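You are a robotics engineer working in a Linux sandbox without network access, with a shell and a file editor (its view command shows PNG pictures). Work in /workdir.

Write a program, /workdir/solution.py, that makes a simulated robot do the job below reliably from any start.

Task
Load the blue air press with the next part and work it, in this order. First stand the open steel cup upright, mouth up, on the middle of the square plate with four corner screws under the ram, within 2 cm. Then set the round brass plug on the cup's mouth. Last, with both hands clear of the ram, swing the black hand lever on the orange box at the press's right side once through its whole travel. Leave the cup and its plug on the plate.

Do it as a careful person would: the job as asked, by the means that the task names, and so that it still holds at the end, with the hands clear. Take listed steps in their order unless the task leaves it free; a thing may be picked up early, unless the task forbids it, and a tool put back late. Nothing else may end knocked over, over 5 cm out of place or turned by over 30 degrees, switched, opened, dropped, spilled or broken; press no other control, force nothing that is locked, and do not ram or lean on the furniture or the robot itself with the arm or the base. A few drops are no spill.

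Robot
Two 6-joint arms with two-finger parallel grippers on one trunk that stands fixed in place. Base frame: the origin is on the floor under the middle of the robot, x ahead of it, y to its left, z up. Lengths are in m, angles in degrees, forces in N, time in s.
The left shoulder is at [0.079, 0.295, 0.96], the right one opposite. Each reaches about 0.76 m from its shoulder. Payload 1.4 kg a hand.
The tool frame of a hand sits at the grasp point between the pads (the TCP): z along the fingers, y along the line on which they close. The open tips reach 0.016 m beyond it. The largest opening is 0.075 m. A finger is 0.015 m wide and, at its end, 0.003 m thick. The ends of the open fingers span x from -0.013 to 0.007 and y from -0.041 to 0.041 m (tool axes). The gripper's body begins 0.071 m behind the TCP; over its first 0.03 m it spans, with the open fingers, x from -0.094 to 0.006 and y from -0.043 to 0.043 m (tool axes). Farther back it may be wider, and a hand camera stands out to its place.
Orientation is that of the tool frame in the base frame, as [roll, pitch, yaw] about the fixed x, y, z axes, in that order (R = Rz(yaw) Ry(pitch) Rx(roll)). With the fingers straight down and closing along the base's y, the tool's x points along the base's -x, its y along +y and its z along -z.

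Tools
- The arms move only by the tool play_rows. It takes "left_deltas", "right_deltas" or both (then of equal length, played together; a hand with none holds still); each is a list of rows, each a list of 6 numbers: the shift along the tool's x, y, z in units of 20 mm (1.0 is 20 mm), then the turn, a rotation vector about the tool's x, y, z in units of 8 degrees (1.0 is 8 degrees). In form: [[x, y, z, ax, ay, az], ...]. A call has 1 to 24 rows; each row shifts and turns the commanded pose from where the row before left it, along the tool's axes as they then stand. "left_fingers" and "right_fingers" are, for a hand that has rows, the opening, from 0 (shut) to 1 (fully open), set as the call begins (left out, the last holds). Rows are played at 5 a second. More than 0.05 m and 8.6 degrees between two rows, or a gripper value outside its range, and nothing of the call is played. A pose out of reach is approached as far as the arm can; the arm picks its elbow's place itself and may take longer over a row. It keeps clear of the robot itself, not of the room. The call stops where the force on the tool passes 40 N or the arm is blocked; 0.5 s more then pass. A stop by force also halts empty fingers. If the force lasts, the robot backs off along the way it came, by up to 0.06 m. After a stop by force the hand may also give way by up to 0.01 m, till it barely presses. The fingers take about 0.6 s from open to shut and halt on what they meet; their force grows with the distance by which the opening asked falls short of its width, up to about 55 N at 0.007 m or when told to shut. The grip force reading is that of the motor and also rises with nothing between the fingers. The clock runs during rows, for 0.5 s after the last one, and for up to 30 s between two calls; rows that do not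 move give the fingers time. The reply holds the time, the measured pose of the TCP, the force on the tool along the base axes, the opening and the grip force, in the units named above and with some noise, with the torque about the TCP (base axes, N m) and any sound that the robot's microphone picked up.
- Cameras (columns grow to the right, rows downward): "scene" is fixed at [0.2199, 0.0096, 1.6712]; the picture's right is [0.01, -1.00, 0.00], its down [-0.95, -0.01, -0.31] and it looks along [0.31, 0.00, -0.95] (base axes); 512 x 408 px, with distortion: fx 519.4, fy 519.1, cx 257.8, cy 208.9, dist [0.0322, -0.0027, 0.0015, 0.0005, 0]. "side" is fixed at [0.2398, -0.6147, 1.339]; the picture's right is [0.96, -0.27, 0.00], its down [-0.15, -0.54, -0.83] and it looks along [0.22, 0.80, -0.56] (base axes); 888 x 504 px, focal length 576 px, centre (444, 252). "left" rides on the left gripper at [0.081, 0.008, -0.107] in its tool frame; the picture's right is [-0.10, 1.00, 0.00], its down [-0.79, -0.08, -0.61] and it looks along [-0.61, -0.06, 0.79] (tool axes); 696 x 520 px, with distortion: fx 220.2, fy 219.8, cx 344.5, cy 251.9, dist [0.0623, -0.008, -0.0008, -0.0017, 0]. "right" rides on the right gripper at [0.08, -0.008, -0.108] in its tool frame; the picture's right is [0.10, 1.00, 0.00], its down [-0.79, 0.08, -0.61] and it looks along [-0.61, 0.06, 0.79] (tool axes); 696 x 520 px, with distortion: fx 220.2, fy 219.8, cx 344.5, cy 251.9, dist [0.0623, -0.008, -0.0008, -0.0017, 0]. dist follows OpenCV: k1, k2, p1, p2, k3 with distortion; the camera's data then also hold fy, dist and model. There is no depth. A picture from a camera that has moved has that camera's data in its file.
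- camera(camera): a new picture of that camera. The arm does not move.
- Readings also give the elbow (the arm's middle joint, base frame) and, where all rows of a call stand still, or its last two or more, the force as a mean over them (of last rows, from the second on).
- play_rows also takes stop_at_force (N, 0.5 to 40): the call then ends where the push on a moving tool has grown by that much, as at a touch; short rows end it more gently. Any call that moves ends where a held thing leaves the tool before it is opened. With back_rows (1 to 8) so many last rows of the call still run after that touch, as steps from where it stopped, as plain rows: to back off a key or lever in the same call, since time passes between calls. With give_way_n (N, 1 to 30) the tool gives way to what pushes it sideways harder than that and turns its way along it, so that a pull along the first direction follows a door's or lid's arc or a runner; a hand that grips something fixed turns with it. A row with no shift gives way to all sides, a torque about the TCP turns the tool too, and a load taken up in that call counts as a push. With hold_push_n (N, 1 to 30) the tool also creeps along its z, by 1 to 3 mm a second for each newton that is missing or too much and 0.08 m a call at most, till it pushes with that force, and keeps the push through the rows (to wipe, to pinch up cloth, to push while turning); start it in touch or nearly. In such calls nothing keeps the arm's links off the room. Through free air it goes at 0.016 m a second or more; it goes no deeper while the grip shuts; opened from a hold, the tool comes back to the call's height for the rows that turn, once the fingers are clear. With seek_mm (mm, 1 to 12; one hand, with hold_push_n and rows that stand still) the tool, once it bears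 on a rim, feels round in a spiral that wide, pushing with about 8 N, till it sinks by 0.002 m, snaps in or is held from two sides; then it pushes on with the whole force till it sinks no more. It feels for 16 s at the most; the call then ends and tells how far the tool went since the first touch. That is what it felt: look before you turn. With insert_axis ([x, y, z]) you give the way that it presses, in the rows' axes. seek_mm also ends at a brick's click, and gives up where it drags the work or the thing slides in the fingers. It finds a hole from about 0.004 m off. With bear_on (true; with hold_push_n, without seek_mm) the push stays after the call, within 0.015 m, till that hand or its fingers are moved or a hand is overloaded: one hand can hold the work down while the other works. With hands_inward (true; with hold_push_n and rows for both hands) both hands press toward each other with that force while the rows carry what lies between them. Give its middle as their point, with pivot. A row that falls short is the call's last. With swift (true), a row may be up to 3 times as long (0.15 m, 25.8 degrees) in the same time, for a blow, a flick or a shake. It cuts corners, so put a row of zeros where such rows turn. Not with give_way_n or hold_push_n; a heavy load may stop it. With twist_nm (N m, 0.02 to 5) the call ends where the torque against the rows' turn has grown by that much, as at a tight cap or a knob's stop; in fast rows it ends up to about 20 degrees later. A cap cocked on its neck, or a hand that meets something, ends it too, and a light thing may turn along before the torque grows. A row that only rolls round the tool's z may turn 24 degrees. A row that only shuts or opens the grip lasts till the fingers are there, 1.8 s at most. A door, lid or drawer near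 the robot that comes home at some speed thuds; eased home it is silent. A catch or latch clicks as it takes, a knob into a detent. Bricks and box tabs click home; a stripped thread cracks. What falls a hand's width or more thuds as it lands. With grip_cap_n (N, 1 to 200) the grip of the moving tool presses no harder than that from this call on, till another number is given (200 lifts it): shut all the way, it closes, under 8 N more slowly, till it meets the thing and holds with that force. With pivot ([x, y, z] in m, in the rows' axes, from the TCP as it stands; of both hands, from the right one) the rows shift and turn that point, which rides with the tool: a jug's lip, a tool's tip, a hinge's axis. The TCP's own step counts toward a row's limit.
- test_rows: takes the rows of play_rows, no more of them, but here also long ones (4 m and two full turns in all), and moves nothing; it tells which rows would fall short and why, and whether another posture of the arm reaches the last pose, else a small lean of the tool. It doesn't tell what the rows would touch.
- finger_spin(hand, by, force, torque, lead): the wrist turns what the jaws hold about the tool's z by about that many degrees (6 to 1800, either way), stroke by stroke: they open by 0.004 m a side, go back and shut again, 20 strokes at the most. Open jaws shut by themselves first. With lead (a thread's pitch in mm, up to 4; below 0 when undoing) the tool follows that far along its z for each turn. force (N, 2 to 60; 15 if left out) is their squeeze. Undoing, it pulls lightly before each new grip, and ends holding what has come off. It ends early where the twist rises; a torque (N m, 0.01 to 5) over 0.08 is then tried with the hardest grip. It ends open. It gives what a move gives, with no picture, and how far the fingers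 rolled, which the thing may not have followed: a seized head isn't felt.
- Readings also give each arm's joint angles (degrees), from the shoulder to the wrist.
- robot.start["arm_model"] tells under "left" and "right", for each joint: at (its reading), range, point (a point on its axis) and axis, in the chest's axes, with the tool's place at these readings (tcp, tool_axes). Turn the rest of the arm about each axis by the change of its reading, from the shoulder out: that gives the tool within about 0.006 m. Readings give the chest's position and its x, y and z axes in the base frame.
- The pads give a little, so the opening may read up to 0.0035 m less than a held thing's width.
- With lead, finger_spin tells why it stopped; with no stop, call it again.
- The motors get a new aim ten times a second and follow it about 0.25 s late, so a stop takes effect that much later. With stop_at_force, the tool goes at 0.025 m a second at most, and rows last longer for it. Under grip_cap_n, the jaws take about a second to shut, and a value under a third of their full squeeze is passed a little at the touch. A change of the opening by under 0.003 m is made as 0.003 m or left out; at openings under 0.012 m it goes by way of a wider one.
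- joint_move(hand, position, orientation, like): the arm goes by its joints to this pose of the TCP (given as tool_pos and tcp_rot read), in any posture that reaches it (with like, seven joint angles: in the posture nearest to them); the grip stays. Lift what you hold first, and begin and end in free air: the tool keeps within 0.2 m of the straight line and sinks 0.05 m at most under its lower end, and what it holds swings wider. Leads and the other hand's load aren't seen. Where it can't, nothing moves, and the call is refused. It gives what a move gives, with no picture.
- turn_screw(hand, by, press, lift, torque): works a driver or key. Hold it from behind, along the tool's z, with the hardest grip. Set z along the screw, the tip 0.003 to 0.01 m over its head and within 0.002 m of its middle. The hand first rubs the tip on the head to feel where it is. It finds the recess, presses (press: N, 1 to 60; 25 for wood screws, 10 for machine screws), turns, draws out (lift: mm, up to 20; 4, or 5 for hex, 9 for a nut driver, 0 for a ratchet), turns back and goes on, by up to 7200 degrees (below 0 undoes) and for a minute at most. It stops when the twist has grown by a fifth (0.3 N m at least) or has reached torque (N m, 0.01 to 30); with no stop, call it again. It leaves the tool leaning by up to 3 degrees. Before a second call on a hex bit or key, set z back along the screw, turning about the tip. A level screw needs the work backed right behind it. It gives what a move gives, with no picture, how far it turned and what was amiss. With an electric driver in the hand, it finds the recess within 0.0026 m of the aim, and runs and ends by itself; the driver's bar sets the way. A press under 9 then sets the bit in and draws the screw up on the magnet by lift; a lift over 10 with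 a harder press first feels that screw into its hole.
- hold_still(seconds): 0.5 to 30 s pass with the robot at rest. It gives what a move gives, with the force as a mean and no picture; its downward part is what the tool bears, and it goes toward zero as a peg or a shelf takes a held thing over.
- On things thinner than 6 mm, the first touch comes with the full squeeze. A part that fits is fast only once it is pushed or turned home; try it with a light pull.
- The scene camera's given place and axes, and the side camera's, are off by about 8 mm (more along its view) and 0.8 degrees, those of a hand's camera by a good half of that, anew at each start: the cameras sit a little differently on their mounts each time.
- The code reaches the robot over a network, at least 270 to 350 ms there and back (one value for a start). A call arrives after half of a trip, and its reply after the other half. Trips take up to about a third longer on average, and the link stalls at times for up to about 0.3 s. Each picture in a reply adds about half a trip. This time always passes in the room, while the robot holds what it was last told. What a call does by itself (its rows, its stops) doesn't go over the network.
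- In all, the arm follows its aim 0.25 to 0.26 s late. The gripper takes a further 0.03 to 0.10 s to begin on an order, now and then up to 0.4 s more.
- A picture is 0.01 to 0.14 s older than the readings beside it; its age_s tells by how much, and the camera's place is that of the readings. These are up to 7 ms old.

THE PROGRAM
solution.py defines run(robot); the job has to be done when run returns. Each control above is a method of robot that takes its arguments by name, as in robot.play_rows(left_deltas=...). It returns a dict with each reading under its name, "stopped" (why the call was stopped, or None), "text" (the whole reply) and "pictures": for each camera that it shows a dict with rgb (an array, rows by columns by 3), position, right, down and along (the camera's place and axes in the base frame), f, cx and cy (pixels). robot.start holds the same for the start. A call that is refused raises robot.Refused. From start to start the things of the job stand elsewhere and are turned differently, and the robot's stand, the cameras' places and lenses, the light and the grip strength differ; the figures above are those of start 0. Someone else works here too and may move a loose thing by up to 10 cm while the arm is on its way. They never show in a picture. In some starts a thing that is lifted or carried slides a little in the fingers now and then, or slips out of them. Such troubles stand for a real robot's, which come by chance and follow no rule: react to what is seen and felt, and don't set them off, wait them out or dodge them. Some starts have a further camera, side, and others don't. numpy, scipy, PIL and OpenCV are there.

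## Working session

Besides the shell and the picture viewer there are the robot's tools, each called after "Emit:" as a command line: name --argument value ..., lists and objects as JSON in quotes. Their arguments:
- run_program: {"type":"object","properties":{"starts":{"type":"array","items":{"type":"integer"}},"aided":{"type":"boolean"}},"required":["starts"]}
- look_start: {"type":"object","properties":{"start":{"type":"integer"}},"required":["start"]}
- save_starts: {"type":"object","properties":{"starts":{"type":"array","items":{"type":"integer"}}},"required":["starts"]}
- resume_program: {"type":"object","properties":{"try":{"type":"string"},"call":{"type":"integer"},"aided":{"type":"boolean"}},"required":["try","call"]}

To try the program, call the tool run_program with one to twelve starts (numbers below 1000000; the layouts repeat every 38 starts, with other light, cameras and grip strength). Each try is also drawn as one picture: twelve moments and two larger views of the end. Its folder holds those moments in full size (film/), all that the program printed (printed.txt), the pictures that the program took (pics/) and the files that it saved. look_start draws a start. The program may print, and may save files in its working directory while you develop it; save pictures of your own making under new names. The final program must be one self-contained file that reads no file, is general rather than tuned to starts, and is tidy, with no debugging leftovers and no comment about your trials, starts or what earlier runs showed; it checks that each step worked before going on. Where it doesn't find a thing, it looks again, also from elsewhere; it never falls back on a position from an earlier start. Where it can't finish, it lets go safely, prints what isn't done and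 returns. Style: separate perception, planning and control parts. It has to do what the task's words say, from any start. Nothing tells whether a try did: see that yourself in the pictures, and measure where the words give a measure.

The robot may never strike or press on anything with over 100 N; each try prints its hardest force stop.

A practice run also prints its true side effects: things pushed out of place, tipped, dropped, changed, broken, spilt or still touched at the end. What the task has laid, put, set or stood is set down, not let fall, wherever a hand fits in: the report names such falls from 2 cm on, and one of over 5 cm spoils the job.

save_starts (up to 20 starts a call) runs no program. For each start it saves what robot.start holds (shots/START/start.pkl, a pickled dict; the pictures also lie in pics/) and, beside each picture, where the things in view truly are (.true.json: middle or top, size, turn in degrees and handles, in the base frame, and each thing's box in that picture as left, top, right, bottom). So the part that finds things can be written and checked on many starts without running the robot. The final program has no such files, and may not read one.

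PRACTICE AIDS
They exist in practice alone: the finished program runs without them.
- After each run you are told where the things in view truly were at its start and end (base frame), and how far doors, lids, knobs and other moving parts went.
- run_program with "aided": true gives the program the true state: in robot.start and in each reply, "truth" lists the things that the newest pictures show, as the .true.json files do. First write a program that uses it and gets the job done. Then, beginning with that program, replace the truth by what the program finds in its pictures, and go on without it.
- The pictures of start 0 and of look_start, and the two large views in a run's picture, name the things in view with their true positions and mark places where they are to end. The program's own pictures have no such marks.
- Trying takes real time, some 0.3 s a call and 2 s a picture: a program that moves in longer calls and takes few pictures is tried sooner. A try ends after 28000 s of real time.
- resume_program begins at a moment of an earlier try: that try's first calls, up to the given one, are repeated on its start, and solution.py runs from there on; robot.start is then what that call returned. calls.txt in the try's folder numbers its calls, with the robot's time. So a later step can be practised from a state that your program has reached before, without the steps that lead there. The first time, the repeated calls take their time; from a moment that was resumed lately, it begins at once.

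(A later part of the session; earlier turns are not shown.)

```bash
cd /workdir && cat p3_parts.py p4_plan.py p5_hand.py
```

```text
# ---------------------------------------------------------------------------------------------------------------
# Perception: the cup, the plug and the lever
# ---------------------------------------------------------------------------------------------------------------
class Solid:
    """A round thing. Its frame has the origin in the middle of its foot and z along its axis."""

    CELL = 0.00025

    def __init__(self, name, section):
        self.name = name
        self.corners = np.array([corner[:2] for corner in section]) / 1000
        self.radius, self.height = self.corners.max(0)
        self.faces = np.zeros((int(self.height / self.CELL) + 3, int(self.radius / self.CELL) + 3), np.uint8)
        self.tints = np.array([PLAIN] + list(FACES.values()))
        cells = (np.stack(np.indices(self.faces.shape)[::-1], -1) - [0, 1] + 0.5) * self.CELL
        starts, spans = self.corners[:-1], np.diff(self.corners, axis=0)
        offsets = cells[:, :, None] - starts
        offsets -= np.clip((offsets * spans).sum(-1) / (spans ** 2).sum(-1), 0, 1)[..., None] * spans
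        nearest = np.linalg.norm(offsets, axis=-1).argmin(-1)
        cv2.fillPoly(self.faces, [np.round((self.corners / self.CELL + [-0.5, 0.5]) * 16).astype(np.int32)], 1, shift=4)
        self.faces *= np.array([1 + list(FACES).index(corner[2]) for corner in section], np.uint8)[nearest]
        self.rings = [ring(r, 48) + z * UP for r, z in self.corners if r > 0]
        self.walls = [(a[0], a[1], b[1]) for a, b in zip(self.corners, self.corners[1:]) if a[0] == b[0] and a[1] < b[1]]
        self.hull = np.concatenate(self.rings)

    def cast(self, eye, targets):
        """The face that each ray from eye through a target meets first (0: none), and how far behind the target."""
        depths = np.arange(-0.1, 0.1, 0.0007)
        path = targets[:, None] + depths[:, None] * unit(targets - eye)[:, None]
        rows = np.clip(path[..., 2] / self.CELL + 1, 0, self.faces.shape[0] - 1).astype(int)
        columns = np.minimum(np.hypot(path[..., 0], path[..., 1]) / self.CELL, self.faces.shape[1] - 1).astype(int)
        met = self.faces[rows, columns]
        first = (met > 0).argmax(1)
        return met[np.arange(len(met)), first], np.where(met.any(1), depths[first], np.inf)

    def outline(self, view, spacing=3):
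        """The edges between its faces and round its picture, for a view in its own frame."""
        eye = view.camera.position
        lines = list(self.rings)
        for radius, low, high in self.walls:
            grazing = np.arccos(min(1.0, radius / (np.hypot(*eye[:2]) + 1e-9)))
            for angle in np.arctan2(eye[1], eye[0]) + np.array([-grazing, grazing]):
                lines.append(np.array([(radius * np.cos(angle), radius * np.sin(angle), z) for z in (low, high)]))
        edges = Outline.along(lines, 0.001).seen_in(view, spacing)
        across = 0.0005 * unit(view.across(edges.points, edges.tangents))
        (ahead, far), (behind, near) = (self.cast(eye, edges.points + way * across) for way in (1, -1))
        shown = (ahead != behind) & (np.maximum(far, near) > -0.002) & (np.minimum(far, near) > -0.02)
        return Outline(edges.points, edges.tangents, self.tints[ahead] - self.tints[behind]).pick(shown)


CUP, PLUG, LEVER = Solid("cup", CUP_SECTION), Solid("plug", PLUG_SECTION), Solid("lever", LEVER_SECTION)
LEAST_SHARE = {"cup": 0.35, "plug": 0.3, "lever": 0.3}


def part_outline(solid, pose, view, spacing=3):
    """The solid's outline (view is in its frame) without what the press hides when it has this pose."""
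    outline = solid.outline(view, spacing)
    return outline.pick(clear_of_press(pose.carry(view.camera.position), pose.carry(outline.points), 0.012))


def fit_part(view, solid, pose, shift, swing, rounds=2):
    """The solid's pose near this one, which is off by about shift (m) along and swing (degrees) about its axes."""
    own, pivot = view.in_frame(pose), Pose(solid.height * UP / 2)
    spread = np.r_[shift, np.radians(swing), 1e-4]

    def outline_of(current):
        return part_outline(solid, view.camera @ current.camera.inverse(), current)

    steps = [search_step(own, outline_of, pivot, spread, (3, 2, 1.5), seed, tries=400) for seed in range(rounds)]
    seen, share = best_fit(refine_step(own, outline_of, pivot, 2 * spread, (3, 2, 2), step) for step in [np.zeros(6)] + steps)
    return view.camera @ seen.camera.inverse(), share


def fit_standing(view, solid, pose):
    return fit_part(view, solid, Pose(pose.position), (0.004, 0.004, 0.0015), (0.5, 0.5))


def plate_distance(points):
    return np.linalg.norm(points[..., :2] - np.clip(points[..., :2], PLATE[:, 0], PLATE[:, 1]), axis=-1)


def search_table(view, solid):
    """The best fit of the solid standing anywhere on the press's ledge, table or plate."""
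    shifts = level_grid(np.arange(-0.024, 0.025, 0.003), np.arange(-0.024, 0.025, 0.003))
    found = []
    for centre in level_grid(np.arange(-0.15, 0.16, 0.05), np.arange(-0.175, 0.23, 0.05)):
        distances = plate_distance(centre + shifts)
        for height, allowed in ((TABLE_Z, distances > 0.02), (PLATE_Z, distances < 0.005)):
            pose = Pose(centre + height * UP)
            own = view.in_frame(pose)
            outline = part_outline(solid, pose, own, 4) if allowed.any() else None
            if outline is not None and len(outline.points) >= 10:
                uv = own.project(outline.points + shifts[allowed, None])
                scores = contrast(own, uv, own.normals(outline.points, outline.tangents), outline.tints, 1.5)
                scores = scores.sum(1) / (len(outline.points) + 10)
                found.append((pose.shifted(shifts[allowed][scores.argmax()]), scores.max()))
    found.sort(key=lambda entry: -entry[1])
    return best_fit([(None, 0.0)] + [fit_standing(view, solid, pose) for pose, _ in found[:3]])


def brass_share(view, plug):
    """How much of the plug's top shows as brass, with the plate's grey as the measure of the light's colour."""
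    def hues(points):
        uv = view.project(points)
        return sample(view.log, uv)[view.shows(uv)] @ BRASS

    top = hues(plug.carry(np.concatenate([ring(part * PLUG.radius, 16) for part in (0.3, 0.6, 0.8)]) + PLUG.height * UP))
    plate = hues(level_grid(np.linspace(*PLATE[0], 12), np.linspace(*PLATE[1], 12)) + PLATE_Z * UP)
    trace("hue", np.round(np.percentile(top, [10, 50, 90]) - np.median(plate), 2).tolist() if len(top) else None)  # dev
    return float(np.mean(top > np.median(plate) + 0.25)) if len(top) > 10 and len(plate) > 10 else 0.0


def confirmed(view, solid, pose, share):
    """The fitted pose if the picture bears it out, else None."""
    trace("part", "", view, solid, pose, share)  # dev
    if share < LEAST_SHARE[solid.name] or (solid is PLUG and brass_share(view, pose) < 0.6):
        return None
    return pose


def find_standing(view, solid, near=None):
    """The solid standing upright close to the pose near or, without one, anywhere."""
    return confirmed(view, solid, *(fit_standing(view, solid, near) if near else search_table(view, solid)))


def find_plug_on(view, cup):
    """The plug lying on this cup's mouth, level or cocked."""
    starts = [Pose(cup.position + (SEAT_HEIGHT + raised) * UP) for raised in (-0.005, 0.0, 0.005)]
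    return confirmed(view, PLUG, *best_fit(fit_part(view, PLUG, start, (0.003, 0.003, 0.003), (6, 6)) for start in starts))


def lever_pose(angle):
    """The lever's frame; the angle is below level."""
    return Pose(LEVER_PIVOT, pitched(-90 - angle))


def lever_angle(handle):
    """The angle at which the lever's handle is at this point."""
    return np.degrees(np.arctan2(LEVER_PIVOT[2] - handle[2], LEVER_PIVOT[0] - handle[0]))


def find_lever(view):
    """The lever's angle, or None."""
    fits = [fit_part(view, LEVER, lever_pose(angle), (0.002, 0.002, 0.001), (0.5, 1.0))
            for angle in np.linspace(-LEVER_TRAVEL, LEVER_TRAVEL, 11)]
    lever = confirmed(view, LEVER, *best_fit(fits))
    return lever and lever_angle(lever.carry(LEVER_LENGTH * UP))


# ---------------------------------------------------------------------------------------------------------------
# Planning
# ---------------------------------------------------------------------------------------------------------------
GOAL = np.array([0.0, 0.0, PLATE_Z])
WEIGHT = {"cup": 9.3, "plug": 4.5}
TILTS = np.arange(35.0, 61.0)
PLUG_TILTS = TILTS[TILTS <= 47]  # flatter than this, the hand's camera would meet the table
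CARRY_HEIGHT = PLATE_Z + 0.03

# Places of the left hand from which it looks over the press. The first is also where it waits, clear of the ram.
VANTAGES = [(-0.23, 0.18, 1.03), (-0.17, 0.0, 1.03), (-0.10, 0.26, 1.02)]
# Stages on the way to a grip: how far back and up from it.
STAGES = {"cup": [(0.07, 0.09), (0.045, 0.04), (0.025, 0.012), (0, 0)], "plug": [(0.03, 0.08), (0.008, 0.028), (0, 0)],
          "lever": [(0.06, 0.15), (0.02, 0.07)]}


def pointing(tilt):
    """The tool's axes with the fingers leaning forward from straight down by tilt."""
    return pitched(180 - tilt)


def tip_depth(tilt):
    """How far the fingers reach below the TCP."""
    return float(np.max(-Pose(R=pointing(tilt)).carry(FINGER_TIP)[:, 2]))


class ArmModel:
    """What an arm can reach and how it gives under a load, from the robot's model of it (base frame)."""

    STIFFNESS = (80.0, 80.0, 10.5)  # shoulder, elbow and wrist, N m per radian

    def __init__(self, start, side):
        model = start["arm_model"][side]
        chest = Pose(start["chest position"], np.array(start["chest axes"]).T)
        self.hub, shoulder, _, elbow, wrist = chest.carry(np.array(model["point"][:5]))
        self.hub[2] = shoulder[2]
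        self.offset, self.upper, self.fore = np.linalg.norm([shoulder - self.hub, elbow - shoulder, wrist - elbow], axis=1)
        self.wrist = (chest @ Pose(model["tcp"], np.array(model["tool_axes"]).T)).inverse().carry(wrist)

    def joints(self, tool):
        """Where the shoulder, the elbow and the wrist are, and the axis about which all three lift the hand."""
        wrist = tool.carry(self.wrist)
        out = unit((wrist - self.hub) * [1, 1, 0])
        shoulder, axis = self.hub + self.offset * out, np.cross(out, UP)
        span = np.linalg.norm(wrist - shoulder)
        rise = np.arccos(min(1.0, (self.upper ** 2 + span ** 2 - self.fore ** 2) / (2 * self.upper * span)))
        return (shoulder, shoulder + self.upper * turn(rise * axis) @ unit(wrist - shoulder), wrist), axis

    def allows(self, tool):
        (shoulder, _, wrist), _ = self.joints(tool)
        return np.linalg.norm(wrist - shoulder) < 0.978 * (self.upper + self.fore)

    def command_for(self, tool, load):
        """The pose to command so that the tool rests at this one with load (N) hanging from it."""
        joints, axis = self.joints(tool)
        command = tool
        for joint, stiffness in reversed(list(zip(joints, self.STIFFNESS))):
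            torque = load * np.cross(tool.position - joint, UP) @ axis
            command = Pose(joint, turn(torque / stiffness * axis)) @ Pose(-joint) @ command
        return command


def cup_grip(hand, cup):
    """The grip across the cup above its middle, tilted so that the arm can also stand it upright on the plate."""
    grips = [Pose(0.043 * UP, pointing(tilt)) for tilt in TILTS]
    above = hand.facing(GOAL + 0.025 * UP)
    return hand.facing(cup.position) @ next((grip for grip in grips if hand.reaches(above @ grip)), grips[-1])


def plug_grip(hand, plug):
    """The grip across the plug's head, with the finger tips above the stub, and above the plate if that is near."""
    foot = plug.carry(0.016 * UP) - 0.016 * UP
    tip_height = max(0.0125, (PLATE_Z + 0.0005 - foot[2]) * (plate_distance(foot) < 0.047))
    grips = [Pose((-0.004, 0, tip_height + tip_depth(tilt)), pointing(tilt)) for tilt in PLUG_TILTS]
    above = hand.facing(GOAL + (CUP.height + 0.012) * UP)
    return hand.facing(foot) @ next((grip for grip in grips if hand.reaches(above @ grip)), grips[-1])


def lever_grip(angle):
    return Pose(lever_pose(angle).carry(LEVER_LENGTH * UP), pointing(30))


def carrying(hand, held, place):
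    """The tool's pose that has the held thing's foot at place, as upright as the arm's reach allows."""
    poses = [hand.facing(place) @ Pose(R=pitched(-lean)) @ held.inverse() for lean in range(16)]
    return next((pose for pose in poses if hand.reaches(pose)), poses[-1])


def backed_off(pose, back, up):
    """The tool's pose drawn back level from where the fingers point, and raised."""
    return pose.shifted(up * UP - back * unit(np.cross(pose.R[:, 1], UP)))


def level_distance(a, b):
    return np.linalg.norm((a - b)[:2])


def is_centred(cup):
    return level_distance(cup.position, GOAL) < 0.014


def is_seated(plug, cup):
    return plug.lean() < 6 and level_distance(plug.position, cup.position) < 0.005


# ---------------------------------------------------------------------------------------------------------------
# Control: one hand
# ---------------------------------------------------------------------------------------------------------------
class Setback(Exception):
    """A step has not worked; the hand lets go and the job goes on from a fresh look."""


class Hand:
    """An arm with its gripper and camera. Its poses are true ones in the press's frame.

    The readings are off by a shift and a twist, which each picture of the press measures anew."""

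    def __init__(self, robot, side):
        self.robot, self.side = robot, side
        self.arm = ArmModel(robot.start, side)
        self.press, self.shift, self.twist, self.placed = Pose(), np.zeros(3), np.eye(3), False
        self.take(robot.start)
        self.aim, self.load = self.read.R, 0.0
        view = View(robot.start["pictures"][side]).in_frame(self.read)
        self.nominal = view.camera
        self.mounted, self.mount_share = fit_mount(view, side, self.gap)

    def take(self, reply):
        angles = reply[self.side + "_tcp_rot"]
        self.read = Pose(reply[self.side + "_tool_pos"], Rotation.from_euler("xyz", angles, degrees=True).as_matrix())
        self.gap = reply[self.side + "_finger_gap"]

    @property
    def pose(self):
        read = self.press.inverse() @ self.read
        return Pose(read.position + self.shift, self.twist @ read.R)

    def reading_at(self, pose):
        return self.press @ Pose(pose.position - self.shift, self.twist.T @ pose.R)

    def reaches(self, pose):
        return self.arm.allows(self.reading_at(pose))

    def holds(self, solid):
        return abs(self.gap + 0.001 - 2 * solid.radius) < 0.004

    def facing(self, point):
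        """The upright frame at this point whose x axis leads away from the arm's hub."""
        out = point - self.press.inverse().carry(self.arm.hub)
        return Pose(point, turn(np.arctan2(out[1], out[0]) * UP))

    def look(self, bodies=()):
        """A picture of the hand's camera in the press's frame. bodies are point sets that may hide the press."""
        view = View(self.robot.camera(camera=self.side)["pictures"][self.side])
        self.read = view.camera @ self.nominal.inverse()
        if not self.placed and self.gap > FULL_GAP - 0.002:
            self.mounted, self.mount_share = best_fit([(self.mounted, self.mount_share),
                                                       fit_mount(view.at(self.nominal), self.side, self.gap)])
        mount = self.mounted.camera
        view = without_gripper(view.at(mount), self.side, self.gap).at(self.pose @ mount)
        searches = [(0.004, 1.0, 1), (0.010, 3.0, 5)] if self.placed else [(0.018, 4.0, 10), (0.025, 5.0, 20)]
        fit = (view, 0.0)
        for search in searches:
            fit = best_fit([fit, fit_press(view.covered_by(bodies), *search)])
            if fit[1] > 0.55:
                break
        self.press_share = fit[1]  # dev
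        if fit[1] > 0.35:
            true, read = fit[0].camera @ mount.inverse(), self.press.inverse() @ self.read
            self.shift, self.twist, self.placed = true.position - read.position, true.R @ read.R.T, True
        trace("look", self, view.at(self.pose @ mount))  # dev
        return view.at(self.pose @ mount)

    def play(self, rows, opening=None, **options):
        """Plays rows of shifts (m) and turns (rad) in the tool's axes. A stop is a Setback."""
        units = np.repeat([0.02, np.radians(8)], 3)
        if opening is not None:
            options[self.side + "_fingers"] = float(opening / FULL_GAP)
        for first in range(0, len(rows), 24):
            batch = np.array(rows[first:first + 24])
            try:
                reply = self.robot.play_rows(**{self.side + "_deltas": (batch / units).tolist()}, **options)
            except self.robot.Refused as refusal:
                raise Setback(f"a move of the {self.side} arm was refused: {refusal}")
            self.take(reply)
            trace("play", self, reply)  # dev
            if reply["stopped"]:
                self.aim, self.load = self.read.R, 0.0
                raise Setback(f"the {self.side} arm was {reply['stopped']}")
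            for row in batch:
                self.aim = self.aim @ turn(row[3:])

    def follow(self, legs, step=0.03, rest=2, **options):
        """Goes along legs, each a pose and the load (N) that the hand is to bear there, easing in and out of each."""
        rows, aim, here, load = [], self.aim, self.read, self.load
        command = self.arm.command_for(here, load)
        for pose, new_load in legs:
            there = self.reading_at(pose)
            length, angle = command.distance(self.arm.command_for(there, new_load))
            count = int(np.ceil(np.pi / 2 * max(length / step, angle / 7, 1e-3)))
            for part in (1 - np.cos(np.pi * np.arange(1, count + 1) / count)) / 2:
                goal = self.arm.command_for(here.toward(there, part), load + part * (new_load - load))
                swing = rotation_vector(goal.R @ command.R.T)
                rows.append(np.r_[(goal.position - command.position) @ aim, swing @ aim])
                command, aim = goal, turn(swing) @ aim
            here, load = there, new_load
        self.load = load
        self.play(rows + [np.zeros(6)] * rest, **options)

    def move(self, *poses, **options):
        self.follow([(pose, self.load) for pose in poses], **options)

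    def miss(self, pose):
        """How far the hand has yet to go to this pose: outward, to the left and up."""
        return (pose.position - self.pose.position) @ self.facing(pose.position).R

    def settle(self, pose, within, **options):
        """Moves to the pose, then works against the joints' friction till it is within these distances of it.

        The joints stick and slip, most of all up and down, so those corrections are eased and small turns left out."""
        for attempt in range(5):
            miss = self.miss(pose)
            if attempt and (np.abs(miss) < within).all():
                break
            shift = self.facing(pose.position).R @ (miss * [1, 1, 0.6 if attempt else 1])
            axes = pose.R if self.pose.distance(pose)[1] > 2 else self.pose.R
            self.move(Pose(self.pose.position + shift, axes), **options)

    def set_fingers(self, opening):
        self.play([np.zeros(6)] * 5, opening)
```

```bash
cd /workdir && cat p6_job.py p9_dev.py tl.py rp.py dv.py dev.py
```

```text
# ---------------------------------------------------------------------------------------------------------------
# Control: the job
# ---------------------------------------------------------------------------------------------------------------
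ATTEMPTS = 9
LEVER_OPENING = 0.055


def park(hand):
    """Takes the hand back beside the robot, out of the fixed cameras' way."""
    hand.move(hand.press.inverse() @ Pose((0.28, np.sign(hand.arm.hub[1]) * 0.33, 1.0), pointing(20)), opening=FULL_GAP)


def find_press(robot, hands):
    for hand in hands:
        park(hand)
    fit = (None, 0.0)
    for camera in ("scene", "side", "scene"):
        if camera in robot.start["pictures"] and fit[1] < 0.5:
            fit = best_fit([fit, locate_press(View(robot.camera(camera=camera)["pictures"][camera]))])
    trace("press", *fit)  # dev
    if fit[1] < 0.3:
        raise Setback("the press was not found")
    for hand in hands:
        hand.press = fit[0]


def views(hand):
    """Pictures of the press's table from one vantage after the other."""
    for vantage in VANTAGES:
        hand.move(hand.facing(np.array(vantage)) @ Pose(R=pointing(42)), opening=FULL_GAP)
        view = hand.look()
        if hand.placed:
            yield view


def survey(hand):
    """Where the cup is and, once it stands on the middle of the plate, where the plug is."""
    missing = CUP
    for view in views(hand):
        cup = find_standing(view, CUP)
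        if cup and not is_centred(cup):
            return cup, None
        if cup:
            missing = PLUG
            plug = find_plug_on(view, cup) or find_standing(view.covered_by([cup.carry(CUP.hull)]), PLUG)
            if plug:
                return cup, plug
    raise Setback(f"the {missing.name} was not found standing on the press's table")


def seen(part, solid):
    if part is None:
        raise Setback(f"the {solid.name} was not where it had been")
    return part


def sight_cup(hand, cup):
    return seen(find_standing(hand.look([cup.carry(CUP.hull)]), CUP, cup), CUP)


def sight_plug(hand, plug, cup):
    view = hand.look([plug.carry(PLUG.hull), cup.carry(CUP.hull)])
    on_cup = level_distance(plug.position, cup.position) < CUP.radius
    return seen(find_plug_on(view, cup) if on_cup else find_standing(view, PLUG, plug), PLUG)


def sight_held(hand, solid, held, others=()):
    """The held thing's pose in the tool frame, where it may have slid and swung, and the picture."""
    view = hand.look([(hand.pose @ held).carry(solid.hull), *others])
    part = confirmed(view, solid, *fit_part(view, solid, hand.pose @ held, (0.003, 0.0007, 0.004), (1.0, 4.0)))
    return hand.pose.inverse() @ seen(part, solid), view


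def grasp(hand, solid, part, grip_for, sight, within):
    """Closes in on the part by stages, looking at each, and grips it. Gives its pose in the tool frame."""
    stages = STAGES[solid.name]
    for stage in stages + [stages[-1]] * 2:
        hand.settle(backed_off(grip_for(hand, part), *stage), within * (1 + stage[1] * np.array([30, 30, 50])))
        part = sight(part)
        if (np.abs(hand.miss(grip_for(hand, part))) < 1.5 * within).all():
            break
    hand.set_fingers(0.0)
    if not hand.holds(solid):
        raise Setback(f"the fingers did not close on the {solid.name}")
    upright = hand.facing(part.position).R
    forward, _, up = part.R[:, 2] @ upright
    held = hand.pose.inverse() @ Pose(part.position, upright @ pitched(np.degrees(np.arctan2(forward, up))))
    return Pose(held.position * [1, 0, 1], held.R)


def lift(hand, solid, held, height):
    """Takes up the held thing's weight and raises its foot to this height."""
    weight, rise = WEIGHT[solid.name], height - (hand.pose @ held).position[2]
    hand.follow([(hand.pose, weight), (hand.pose.shifted(rise * UP), weight)], step=0.012, rest=0)
    if not hand.holds(solid):
        raise Setback(f"the {solid.name} slipped out of the fingers")
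    return sight_held(hand, solid, held)[0]


def set_down(hand, held, place):
    """Carries the held thing low over to place, lowers it and gives up its weight, all in one slow move."""
    down = carrying(hand, held, place)
    above = down.shifted((max(CARRY_HEIGHT, (hand.pose @ held).position[2]) - place[2]) * UP)
    hand.follow([(above, hand.load), (down, hand.load), (down, 0.0)], step=0.04, stop_at_force=40)


def let_go(hand):
    """Opens the fingers and draws them back and up, past whatever stands between them."""
    hand.set_fingers(FULL_GAP)
    hand.load = 0.0
    hand.move(backed_off(hand.pose, 0.012, 0.03), backed_off(hand.pose, 0.05, 0.08), step=0.015)


def place_cup(hand, cup):
    held = grasp(hand, CUP, cup, cup_grip, lambda part: sight_cup(hand, part), np.array([0.003, 0.001, 0.004]))
    held = lift(hand, CUP, held, CARRY_HEIGHT)
    set_down(hand, held, GOAL)
    let_go(hand)


def seat_plug(hand, held, cup):
    """Brings the held plug over the cup, lines the two up in one picture and lowers it into the mouth."""
    foot, mouth = (hand.pose @ held).position, cup.position + CUP.height * UP
    if level_distance(foot, mouth) > CUP.radius:
        beside = mouth + 0.09 * unit((foot - mouth) * [1, 1, 0])
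        hand.move(carrying(hand, held, beside + (foot[2] - beside[2]) * UP), carrying(hand, held, beside + 0.025 * UP), step=0.015)
        held, _ = sight_held(hand, PLUG, held, [cup.carry(CUP.hull)])
    for gap in (0.018, 0.008, 0.003, 0.003, 0.003):
        hand.settle(carrying(hand, held, mouth + gap * UP), (0.0005 + gap / 4, 0.0005 + gap / 6, 0.007), step=0.015)
        held, view = sight_held(hand, PLUG, held, [cup.carry(CUP.hull)])
        plug = hand.pose @ held
        cup = seen(find_standing(view.covered_by([plug.carry(PLUG.hull)], 1), CUP, cup), CUP)
        mouth = cup.position + CUP.height * UP
        if plug.position[2] < mouth[2] + 0.009 and level_distance(plug.position, mouth) < 0.0015:
            break
    down = carrying(hand, held, cup.position + SEAT_HEIGHT * UP)
    down = Pose(hand.pose.position + down.carry(held.position) - plug.position, hand.pose.R)
    hand.follow([(down, hand.load), (down, 0.0)], step=0.006)
    sight_held(hand, PLUG, held, [cup.carry(CUP.hull)])  # dev


def place_plug(hand, plug, cup):
    held = grasp(hand, PLUG, plug, plug_grip, lambda part: sight_plug(hand, part, cup), np.array([0.002, 0.0015, 0.002]))
    try:
        held = lift(hand, PLUG, held, max(CARRY_HEIGHT, plug.position[2] + 0.025))
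        seat_plug(hand, held, cup)
    except Setback:
        hand.play([np.zeros(6)])
        if hand.holds(PLUG):
            set_down(hand, held, plug.position)
        raise
    let_go(hand)


def inspect(hand, cup):
    """The cup and the plug on it, from close by."""
    hand.move(backed_off(plug_grip(hand, Pose(cup.position + SEAT_HEIGHT * UP)), 0.04, 0.05))
    view = hand.look([cup.carry(CUP.hull), cup.carry(PLUG.hull + SEAT_HEIGHT * UP)])
    plug = seen(find_plug_on(view, cup), PLUG)
    return seen(find_standing(view.covered_by([plug.carry(PLUG.hull)], 1), CUP, cup), CUP), plug


def load_press(hand):
    """Looks at how things stand and does the next step that is due, till the plug lies on the centred cup."""
    for _ in range(ATTEMPTS):
        try:
            cup, plug = survey(hand)
            if plug is None:
                place_cup(hand, cup)
                continue
            if level_distance(plug.position, cup.position) < CUP.radius:
                cup, plug = inspect(hand, cup)
                if is_seated(plug, cup):
                    hand.move(backed_off(hand.pose, 0.05, 0.03))
                    next(views(hand))
                    return cup
            place_plug(hand, plug, cup)
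        except Setback as setback:
            print("Setback:", setback)
            trace("SETBACK", setback)  # dev
            if hand.pose.position[2] < 0.95:
                let_go(hand)
    raise Setback("the press is not loaded")


def work_lever(hand):
    angle = -LEVER_TRAVEL
    for stage in STAGES["lever"]:
        hand.settle(backed_off(lever_grip(angle), *stage), 0.008, opening=FULL_GAP if stage[1] > 0.1 else LEVER_OPENING)
        angle = seen(find_lever(hand.look()), LEVER)
        trace("lever", angle)  # dev
    hand.settle(lever_grip(angle), 0.003)
    hand.set_fingers(0.0)
    if not hand.holds(LEVER):
        raise Setback("the fingers did not close on the lever")
    offset = hand.pose.position - lever_grip(angle).position
    for _ in range(3):
        arc = np.linspace(angle, LEVER_TRAVEL + 5, 2 + int((LEVER_TRAVEL - angle) / 3))[1:]
        try:
            hand.move(*[lever_grip(each).shifted(offset) for each in arc], stop_at_force=18)
        except Setback:
            pass
        angle = lever_angle(hand.pose.position - offset)
        trace("lever", angle)  # dev
        if angle > LEVER_TRAVEL - 6:
            break
    hand.set_fingers(LEVER_OPENING)
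    hand.move(backed_off(hand.pose, 0.04, 0.05), backed_off(lever_grip(-LEVER_TRAVEL), *STAGES["lever"][1]))
    trace("lever", find_lever(hand.look()))  # dev
    hand.move(backed_off(lever_grip(-LEVER_TRAVEL), *STAGES["lever"][0]))
    trace("lever", find_lever(hand.look()))  # dev
    park(hand)


def run(robot):
    left, right = Hand(robot, "left"), Hand(robot, "right")
    find_press(robot, (left, right))
    load_press(left)
    work_lever(right)


import pickle as _pk, traceback as _tb
np.set_printoptions(precision=1, suppress=True, linewidth=200)
_LOG, _TR, _ST = [], [], {"truth": {}, "origin": None, "n": 0, "keep": False, "out": []}
def _p(*a):
    _ST["out"].append(" ".join(str(x) for x in a))
def trace(kind, *a):
    n = _ST["n"]
    if _ST["keep"]: _TR.append((n, kind, [copy.copy(x) if isinstance(x, Hand) else x for x in a]))
    if kind == "play":
        h, r = a
        _p(n, f"t{r['time']}", h.side[0], "at", h.pose.position * 1000, "tilt %.1f" % (180 - h.pose.lean()), "F", np.array(r.get(h.side + "_mean force", r[h.side + "_ft_force"])), "gap %.1f" % (h.gap * 1000), r[h.side + "_grasp_force"], r["stopped"] or "")
    elif kind == "look":
        h = a[0]
        _p(n, "   look", h.side[0], "at", h.pose.position * 1000, "shift", h.shift * 1000, "twist", np.degrees(rotation_vector(h.twist)), "sh %.2f" % h.press_share)
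    elif kind == "part":
        tag, view, solid, pose, share = a
        t = _ST["truth"].get({"cup": "steel housing", "plug": "brass end plug"}.get(solid.name))
        e = ""
        if pose is None: return _p(n, "     ", tag, solid.name, "none")
        if t and _ST["origin"] is not None:
            e = f"err {(pose.carry(UP * solid.height / 2) + _ST['origin'] - t['centre']) * 1000} true tilt {t['tilt']}"
        _p(n, "     ", tag, solid.name, pose.position * 1000, "lean %.1f" % pose.lean(), "sh %.2f" % share, e)
    else:
        _p(n, kind, *[x.position * 1000 if isinstance(x, Pose) else x for x in a])
class _Spy:
    def __init__(s, r):
        s.r, s.start, s.Refused = r, r.start, r.Refused
        s.note("start", {}, r.start)
    def note(s, name, kw, reply):
        _LOG.append((name, kw, reply))
        if name != "start": _ST["n"] += 1
        if "truth" in reply:
            _ST["truth"] = {t["name"]: t for t in reply["truth"]}
            if "press bolster" in _ST["truth"]: _ST["origin"] = np.array(_ST["truth"]["press bolster"]["top"]) * [1, 1, 0]
            if "press lever" in _ST["truth"] and _ST["truth"]["press lever"]["now"] != _ST.get("lever", -25.0):
                _ST["lever"] = _ST["truth"]["press lever"]["now"]; _p(_ST["n"], "TRUE LEVER", _ST["lever"])
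        if "sound" in reply or "heard" in reply: _p(_ST["n"], "SOUND", reply.get("sound"), reply.get("heard"))
        return reply
    def __getattr__(s, name):
        return lambda **kw: s.note(name, kw, getattr(s.r, name)(**kw))
_run = run
def run(robot, save=True):
    try:
        _run(_Spy(robot))
    except Exception:
        _p(_tb.format_exc()); print(_tb.format_exc()[-600:])
    finally:
        if save:
            _pk.dump(_LOG, open("log.pkl", "wb")); open("trace.txt", "w").write("\n".join(_ST["out"]) + "\n")
import pickle,sys,glob,numpy as np
from scipy.spatial.transform import Rotation
np.set_printoptions(precision=1,suppress=True,linewidth=200)
d=glob.glob(f'runs/{sys.argv[1]}')[0]
L=pickle.load(open(d+'/log.pkl','rb'));last={};O=None
for n,(name,kw,r) in enumerate(L):
    T={t['name']:t for t in r.get('truth',[])}
    if 'press bolster' in T: O=np.array(T['press bolster']['top'])*[1,1,0]
    for k in('steel housing','brass end plug'):
        if k in T:
            s=(tuple(T[k]['centre']),T[k]['tilt'])
            if s!=last.get(k):
                last[k]=s;rel=''
                if 'left_tool_pos' in r: rel=f"rel {(np.array(s[0])-r['left_tool_pos'])*1000} gap {r['left_finger_gap']*1000:.1f} t{r['time']} rows {len(kw.get('left_deltas',[]))} {r.get('heard','')}"
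                print(n,name,k[:5],(np.array(s[0])-O)*1000,'tilt',s[1],rel,(r.get('stopped') or '')[:70])
from dv import *
import sol
class Fake:
    class Refused(Exception): pass
    def __init__(s,L): s.L=L;s.start=L[0][2];s.i=0
    def __getattr__(s,name):
        def f(**kw):
            s.i+=1
            if s.i>=len(s.L): raise SystemExit
            assert s.L[s.i][0]==name,(s.i,name,s.L[s.i][0])
            return s.L[s.i][2]
        return f
def replay(run):
    import glob
    d=glob.glob(f'runs/{run}*')[0]
    L=pickle.load(open(d+'/log.pkl','rb'));sol._ST.update(keep=True,n=0,out=[],truth={});sol._TR.clear()
    try: sol.run(Fake(L),save=False)
    except SystemExit: pass
    return L,list(sol._TR)
if __name__=='__main__':
    L,T=replay(sys.argv[1]);lo,hi=(int(a) for a in sys.argv[3:5]) if len(sys.argv)>3 else (0,999)
    T=[t for t in T if lo<=t[0]<=hi]
    if sys.argv[2]=='look':
        ims=[]
        for n,k,a in T:
            if k=='look': im=draw(a[1],press_outline(a[1]).points,z=1,flip=True);cv2.putText(im,str(n),(5,20),0,0.7,(255,255,0),2);ims.append(im)
        mont(ims,3,'v/a.png',1800)
    else:
        mont([zpart(a[1],a[2],a[3],80,3,f'{n} {a[0]} {a[4]:.2f}') for n,k,a in T if k=='part' and a[3] is not None],4,'v/a.png')
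from sol import *
from dev import load,truth,mont,gam
import pickle,time,sys
np.set_printoptions(precision=4,suppress=True,linewidth=200)
def draw(v,P,col=(255,0,0),z=2,flip=False,crop=None,g=0.7,im=None):
    if im is None: im=cv2.resize(gam(v.rgb,g),None,fx=z,fy=z,interpolation=cv2.INTER_CUBIC)
    for u in v.project(P):
        if abs(u).max()<2000: cv2.circle(im,tuple(int(a) for a in ((u+.5)*z*16-8)),16,col,-1,cv2.LINE_AA,4)
    if crop is not None: im=im[max(0,int(crop[1]*z)):int(crop[3]*z),max(0,int(crop[0]*z)):int(crop[2]*z)]
    return im[::-1,::-1].copy() if flip else im
def zoom(v,c,P,half=50,z=5,txt=''):
    u=np.clip(v.project(c),half,np.array(v.rgb.shape[1::-1])-half-1);x0,y0=(u-half).round().astype(int);cr=(x0,y0,x0+2*half,y0+2*half)
    im=draw(v,P,z=z,flip=True,crop=cr,g=0.6);cv2.putText(im,txt,(5,20),0,0.6,(255,255,0),2);return im
def zpart(v,so,p,half=50,z=5,txt=''):
    return zoom(v,p.carry(UP*so.height/2),p.carry(part_outline(so,p,v.in_frame(p)).points),half,z,txt)
def pose(r,c): return Pose(r[c+'_tool_pos'],Rotation.from_euler('xyz',r[c+'_tcp_rot'],degrees=True).as_matrix())
def origin(s): return np.array(truth(s%38)['press bolster']['top'])*[1,1,0]
def nominal(s,c):
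    st=load(s);return View(st['pictures'][c]).in_frame(pose(st,c)).camera
import pickle,json,glob,numpy as np,cv2
from mont import mont,load
def truth(s):
    T={}
    for f in sorted(glob.glob(f'shots/{s}/pics/*.true.json')):
        for t in json.load(open(f))['things']: T[t['name']]=t
    return T
def proj(p,X):
    R=np.array([p['right'],p['down'],p['along']])
    Y=(np.asarray(X,float)-p['position'])@R.T
    x=Y[...,0]/Y[...,2];y=Y[...,1]/Y[...,2]
    d=p.get('dist',np.zeros(5)); r2=x*x+y*y
    k=1+d[0]*r2+d[1]*r2*r2
    xd=x*k+2*d[2]*x*y+d[3]*(r2+2*x*x); yd=y*k+d[2]*(r2+2*y*y)+2*d[3]*x*y
    return np.stack([p['f']*xd+p['cx'],p.get('fy',p['f'])*yd+p['cy']],-1)
def ortho(p,c,z,half=(0.3,0.35),res=0.001):
    xs=np.arange(half[0],-half[0],-res); ys=np.arange(half[1],-half[1],-res)
    X=np.stack(np.broadcast_arrays(c[0]+xs[:,None],c[1]+ys[None,:],z),-1)
    uv=proj(p,X).astype(np.float32)
    return cv2.remap(p['rgb'],uv[...,0],uv[...,1],cv2.INTER_CUBIC)
def gam(im,g=0.6): return (255*(im/255.)**g).astype(np.uint8)
```

View /workdir/start0/pics/000_side.png

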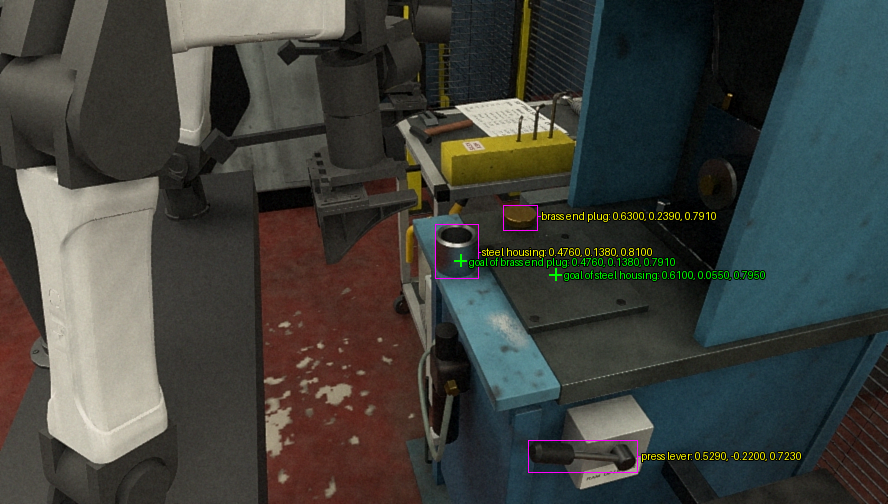

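```bash
cd /workdir && ls runs && ls runs/015_start21 && cat runs/014*/trace.txt | cut -c1-190
```

```text
003_start0
004_start0
005_start0
006_start0
007_start0
008_start0
009_start0
010_start0
011_start0
012_start0
013_start0
014_start0
015_start1
015_start15
015_start2
015_start21
015_start3
015_start7
calls.txt
film
film.png
log.pkl
pics
printed.txt
solution.py
trace.txt
1 t3.7 l at [ 280.4  328.3 1000.4] tilt 19.5 F [ 2.8 -0.4  2.6] gap 75.1 0.1 
2 t8.0 r at [ 280.3 -329.4 1000.9] tilt 19.5 F [0.9 0.9 0.8] gap 75.1 0.1 
3 press [623.5  52.    0. ] 0.8736451075849551
4 t13.1 l at [-244.6  181.9  998.7] tilt 32.1 F [-1.1  1.1 -1. ] gap 75.1 0.1 
5    look l at [-231.4  187.4  993.1] shift [13.   5.1 -6. ] twist [1.1 4.2 1.2] sh 0.77
5        cup [-131.9   82.3  779. ] lean 0.3 sh 0.83 err [ 1.9 -0.7  0.9] true tilt 0
6 t19.2 l at [-192.6  106.7  916. ] tilt 35.5 F [-0.7  0.9  2. ] gap 75.1 0.1 
7    look l at [-190.7  110.7  913.3] shift [14.9  8.8 -9.1] twist [1.6 4.  1.1] sh 0.77
7        cup [-132.    83.   779.5] lean 0.2 sh 0.77 err [ 1.9 -0.1  1.4] true tilt 0
8 t21.8 l at [-173.4   95.6  863.9] tilt 36.0 F [0.4 0.4 2.7] gap 75.1 0.0 
9 t23.3 l at [-175.8   98.3  860.6] tilt 35.5 F [ 0.6 -1.1  1.4] gap 75.1 0.0 
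10    look l at [-175.5   97.4  860.9] shift [14.9  7.6 -9.3] twist [1.7 4.3 0.8] sh 0.78
10        cup [-131.7   83.4  779.6] lean 0.1 sh 0.70 err [2.3 0.4 1.5] true tilt 0
11 t25.9 l at [-157.7   93.8  831.5] tilt 34.8 F [-4.5  0.9  0.7] gap 75.1 0.0 
12    look l at [-158.1   93.5  831.8] shift [14.4  7.  -9.3] twist [1.7 4.3 0.9] sh 0.76
12        cup [-132.2   83.4  780. ] lean 0.1 sh 0.68 err [1.9 0.4 1.9] true tilt 0
13 t28.5 l at [-130.    82.4  825.4] tilt 35.7 F [-4.7  1.6  1.1] gap 75.1 0.0 
14    look l at [-130.2   82.2  825.9] shift [14.2  6.7 -9.3] twist [1.7 4.2 1. ] sh 0.75
14        cup [-132.8   83.4  780.6] lean 0.2 sh 0.68 err [1.2 0.5 2.5] true tilt 0
15 t31.6 l at [-130.2   82.1  825.5] tilt 35.6 F [-3.4  1.2  0.5] gap 68.1 55.0 
16 t35.6 l at [-129.1   82.1  860.4] tilt 35.3 F [  0.2   0.2 -12.7] gap 68.1 55.2 
17    look l at [-130.9   82.8  856.7] shift [ 12.3   7.1 -13.4] twist [1.8 4.5 1. ] sh 0.82
17        cup [-134.3   83.1  811.4] lean 0.4 sh 0.63 err [1.  0.1 2.3] true tilt 1
18 t48.6 l at [ -2.7   2.  838.4] tilt 34.0 F [ 1.5 -0.  -1.2] gap 68.1 54.8 
19 t50.6 l at [ -2.7   2.  838.5] tilt 34.0 F [-1.3  0.8 -0.8] gap 75.1 0.1 
20 t54.1 l at [-42.5  18.9 919.7] tilt 34.8 F [ 4.5 -1.6 -0.4] gap 75.1 0.1 
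21 t58.1 l at [-239.8  180.  1008.9] tilt 32.9 F [ 4.  -1.4  2.5] gap 75.1 0.1 
22    look l at [-238.8  177.9 1014. ] shift [12.9  5.  -8.7] twist [1.1 4.  1. ] sh 0.79
22        cup [ -4.4   3.5 794.6] lean 0.1 sh 0.83 err [ 1.5 -0.6  1.5] true tilt 0
22        plug [ -4.3   0.7 851.2] lean 6.4 sh 0.38 err [ -23.1 -183.4   71.2] true tilt 0
22 hue [-0.04, -0.02, -0.0]
22        plug [ 20.9 184.6 778.5] lean 0.1 sh 0.56 err [ 0.9  0.6 -1.5] true tilt 0
22 hue [0.45, 0.53, 0.59]
23 t64.2 l at [-18.3 186.6 887.4] tilt 35.0 F [-8.   0.5 -0.8] gap 75.1 0.0 
24    look l at [-19.  181.9 888.5] shift [11.8  0.  -8. ] twist [0.7 4.5 0.9] sh 0.61
24        plug [ 21.4 185.1 779.1] lean 0.3 sh 0.68 err [ 1.3  1.1 -0.9] true tilt 0
24 hue [0.51, 0.54, 0.6]
25 t67.1 l at [  8.  187.  835.9] tilt 34.1 F [-7.2  0.3  0.8] gap 75.1 0.0 
26    look l at [  8.2 185.9 835.6] shift [11.9 -1.4 -8.8] twist [0.8 4.4 1.2] sh 0.61
26        plug [ 20.8 184.3 779.9] lean 0.4 sh 0.71 err [ 0.7  0.3 -0.1] true tilt 0
26 hue [0.44, 0.52, 0.57]
27 t69.5 l at [ 16.8 184.6 806.7] tilt 34.1 F [-8.2  0.6  1.1] gap 75.1 0.0 
28    look l at [ 16.6 185.2 807.3] shift [11.8 -1.1 -8.8] twist [0.8 4.4 1.2] sh 0.68
28        plug [ 20.1 184.4 780.5] lean 0.3 sh 0.67 err [-0.   0.3  0.5] true tilt 0
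28 hue [0.36, 0.47, 0.55]
29 t72.4 l at [ 18.  184.7 807.7] tilt 34.2 F [-3.   0.3  1. ] gap 61.1 54.4 
30 t75.4 l at [ 18.1 184.4 835.7] tilt 33.4 F [ 0.   0.7 -6.9] gap 61.1 54.9 
31    look l at [ 18.  185.3 832.3] shift [ 11.6  -0.5 -12.1] twist [0.8 4.8 1.1] sh 0.47
31        plug [ 19.9 184.7 804.8] lean 0.6 sh 0.70 err [1.  0.7 0.8] true tilt 1
31 hue [0.31, 0.48, 0.57]
32 t82.4 l at [  8.   94.4 912. ] tilt 33.9 F [ 3.5 -0.6 -6.7] gap 61.1 54.6 
33    look l at [  7.8  99.9 911.7] shift [ 11.4   4.8 -12.6] twist [1.3 4.9 1.2] sh 0.66
33        plug [  9.6  98.9 884.2] lean 0.2 sh 0.64 err [-0.3  0.9  0.2] true tilt 0
33 hue [0.29, 0.37, 0.46]
34 t86.8 l at [ -5.4   4.4 921.4] tilt 35.3 F [-8.3  4.1 -6.4] gap 61.1 55.0 
35 t88.4 l at [ -8.9   5.3 901.4] tilt 33.8 F [ 2.7 -1.1 -4.1] gap 61.1 54.9 
36    look l at [ -8.4   8.8 900.9] shift [ 11.6   8.4 -14.1] twist [1.9 4.4 1.2] sh 0.62
36        plug [ -6.7   7.8 873.8] lean 1.0 sh 0.55 err [ 0.2 -0.3 -0.2] true tilt 1
36 hue [0.39, 0.46, 0.51]
36        cup [ -6.    3.7 794.6] lean 0.3 sh 0.69 err [-0.1 -0.2  1.5] true tilt 0
37 t90.9 l at [ -6.7   5.3 901.2] tilt 34.9 F [-2.6  1.7 -4. ] gap 61.1 55.1 
38 t92.3 l at [ -5.1   3.7 900.6] tilt 35.3 F [ 4.1 -1.  -2.3] gap 61.1 55.1 
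39 t93.8 l at [ -9.    5.2 893.3] tilt 33.7 F [-6.9  3.3 -5.7] gap 61.1 54.6 
40    look l at [ -8.8   5.7 894.4] shift [ 11.7   8.5 -13.2] twist [1.9 4.3 1.1] sh 0.63
40        plug [ -6.8   4.5 867. ] lean 0.5 sh 0.56 err [ 0.1  0.4 -1. ] true tilt 1
40 hue [0.38, 0.45, 0.53]
40        cup [ -5.8   3.9 794.1] lean 0.3 sh 0.70 err [0.2 0.1 1. ] true tilt 0
41 t96.2 l at [ -7.3   4.6 892.8] tilt 34.1 F [-3.1  1.7 -3.1] gap 61.1 54.8 
42    look l at [ -7.2   4.7 893.6] shift [ 11.7   8.5 -12.6] twist [1.9 4.4 1.1] sh 0.64
42        plug [ -5.3   3.3 866.2] lean 0.5 sh 0.55 err [-0.4  0.3 -0.8] true tilt 1
42 hue [0.4, 0.46, 0.52]
42        cup [ -5.9   4.1 794.3] lean 0.2 sh 0.72 err [0.1 0.2 1.2] true tilt 0
43 t101.6 l at [ -8.5   5.  877.7] tilt 34.0 F [-6.2  3.5  3.6] gap 61.1 54.9 
44    look l at [ -7.7   5.4 880.5] shift [ 12.5   8.4 -10. ] twist [1.8 4.  1.1] sh 0.63
44        plug [ -6.2   4.4 853.5] lean 0.9 sh 0.67 err [-0.4  0.4 -0.5] true tilt 1
44 hue [0.39, 0.45, 0.52]
45 t104.5 l at [ -7.    5.4 869.5] tilt 33.7 F [-3.4  1.8  1.5] gap 75.1 0.0 
46 t108.0 l at [-49.8  23.4 936. ] tilt 32.9 F [ 7.8 -3.6  1.4] gap 75.1 0.1 
47 t112.1 l at [-243.8  180.9 1005.1] tilt 32.2 F [ 1.4 -1.3  0.3] gap 75.1 0.1 
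48    look l at [-243.1  177.4 1007.7] shift [13.   4.7 -7.5] twist [1.1 4.1 1. ] sh 0.79
48        cup [ -2.9   2.7 793.9] lean 0.2 sh 0.77 err [ 2.9 -1.2  0.8] true tilt 0
48        plug [ -2.1   2.4 852.5] lean 1.5 sh 0.62 err [ 3.8 -1.9 -1.5] true tilt 2
48 hue [0.46, 0.5, 0.58]
48        plug [-57.5 237.2 779.8] lean 0.1 sh 0.15 err [-51.5 233.2 -74.2] true tilt 2
49 t117.3 l at [-169.8    2.4 1001.8] tilt 32.2 F [-5.1  3.5 -2.9] gap 75.1 0.1 
50    look l at [-167.     9.3 1002.7] shift [15.8 11.6 -7.4] twist [2.7 3.7 1.3] sh 0.74
50        cup [ -4.7   4.6 794.6] lean 0.5 sh 0.52 err [1.2 0.3 1.5] true tilt 0
50        plug [ -3.4   3.1 852.1] lean 3.0 sh 0.55 err [ 2.1 -0.6 -1.9] true tilt 2
50 hue [0.52, 0.59, 0.63]
51 t122.0 l at [-49.2  19.  925.4] tilt 34.7 F [-7.   2.8 -1.2] gap 75.1 0.1 
52    look l at [-53.   13.2 923.7] shift [11.7  5.5 -9.6] twist [2.2 3.9 1. ] sh 0.69
52        plug [ -3.7   2.3 852.6] lean 3.4 sh 0.67 err [ 1.7 -1.4 -1.4] true tilt 2
52 hue [0.51, 0.54, 0.57]
52        cup [ -5.7   3.6 795. ] lean 0.3 sh 0.71 err [ 0.2 -0.4  1.9] true tilt 0
53 t125.2 l at [-95.3  33.1 945.4] tilt 33.6 F [ 5.9 -3.   1.4] gap 75.1 0.1 
54 t128.9 l at [-237.7  178.6 1005.2] tilt 33.3 F [ 3.6 -1.4  2.4] gap 75.1 0.0 
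55    look l at [-236.7  177.2 1006.8] shift [12.7  3.9 -8.4] twist [1.1 4.  1. ] sh 0.79
56 t133.2 r at [-183.  -275.5  890.4] tilt 30.0 F [-4.5 -2.1 -0.5] gap 75.1 0.0 
57    look r at [-174.5 -276.4  895.1] shift [ 8.6 -0.7  5. ] twist [-0.2 -2.2 -0.1] sh 0.72
57        lever [  -8.9 -275.1  690.2] lean 65.6 sh 0.86 
57 lever -24.735649351176683
58 t139.6 r at [-137.9 -274.3  811.3] tilt 30.4 F [-4.1 -0.3  0.8] gap 55.1 0.0 
59    look r at [-137.6 -273.   811.1] shift [9.  0.8 5. ] twist [-0.2 -2.1  0.1] sh 0.63
59        lever [  -9.7 -275.2  691.1] lean 65.4 sh 0.87 
59 lever -25.091884967828786
60 t143.2 r at [-118.  -275.4  742.3] tilt 30.3 F [-4.2 -0.5  2.2] gap 55.1 0.0 
61 t145.3 r at [-117.9 -275.   742.1] tilt 30.3 F [-4.2 -0.3  2.3] gap 25.5 54.4 
62 TRUE LEVER 25.0
62 SOUND None click
62 t150.9 r at [-118.3 -274.5  647.7] tilt 29.1 F [3.1 0.5 0.1] gap 25.5 55.0 stopped in row 18 (right hand): the force on the tool changed by as much as was asked; the commanded pose now li
62 lever 21.746715932974748
63 SOUND None snap
63 t152.6 r at [-118.3 -274.5  647.5] tilt 29.5 F [ 0.6 -0.3  0.1] gap 25.5 54.9 stopped in row 3 (right hand): the force on the tool changed by as much as was asked; the commanded pose now 
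63 lever 21.837290110142902
64 t154.3 r at [-118.2 -274.5  647.5] tilt 29.4 F [ 1.2  1.2 -0.4] gap 25.5 55.1 stopped in row 3 (right hand): the force on the tool changed by as much as was asked; the commanded pose now 
64 lever 21.8554397847816
65 t156.3 r at [-118.3 -274.2  647.5] tilt 29.4 F [-0.6  0.1  0.6] gap 54.4 0.0 
66 t159.7 r at [-142.4 -275.5  802.4] tilt 29.2 F [ 0.7  0.9 -2.8] gap 54.4 0.0 
67    look r at [-142.2 -275.2  801.7] shift [9.2 0.9 4.4] twist [-0.3 -2.   0.1] sh 0.58
67        lever [  -9.2 -273.5  686.8] lean 115.2 sh 0.78 
67 lever 26.682100654819173
68 t163.4 r at [-175.3 -276.9  893.2] tilt 30.3 F [ 2.6 -0.2 -1.6] gap 54.4 0.0 
69    look r at [-175.9 -278.4  892.8] shift [ 8.8 -0.7  4.4] twist [-0.2 -2.2 -0.1] sh 0.68
69        lever [ -10.  -269.1  692.6] lean 105.0 sh 0.76 
69 lever 13.763252257943991
70 t168.4 r at [-340.  -385.3 1000.8] tilt 20.3 F [-0.1  0.8 -2.9] gap 74.4 0.1 
```

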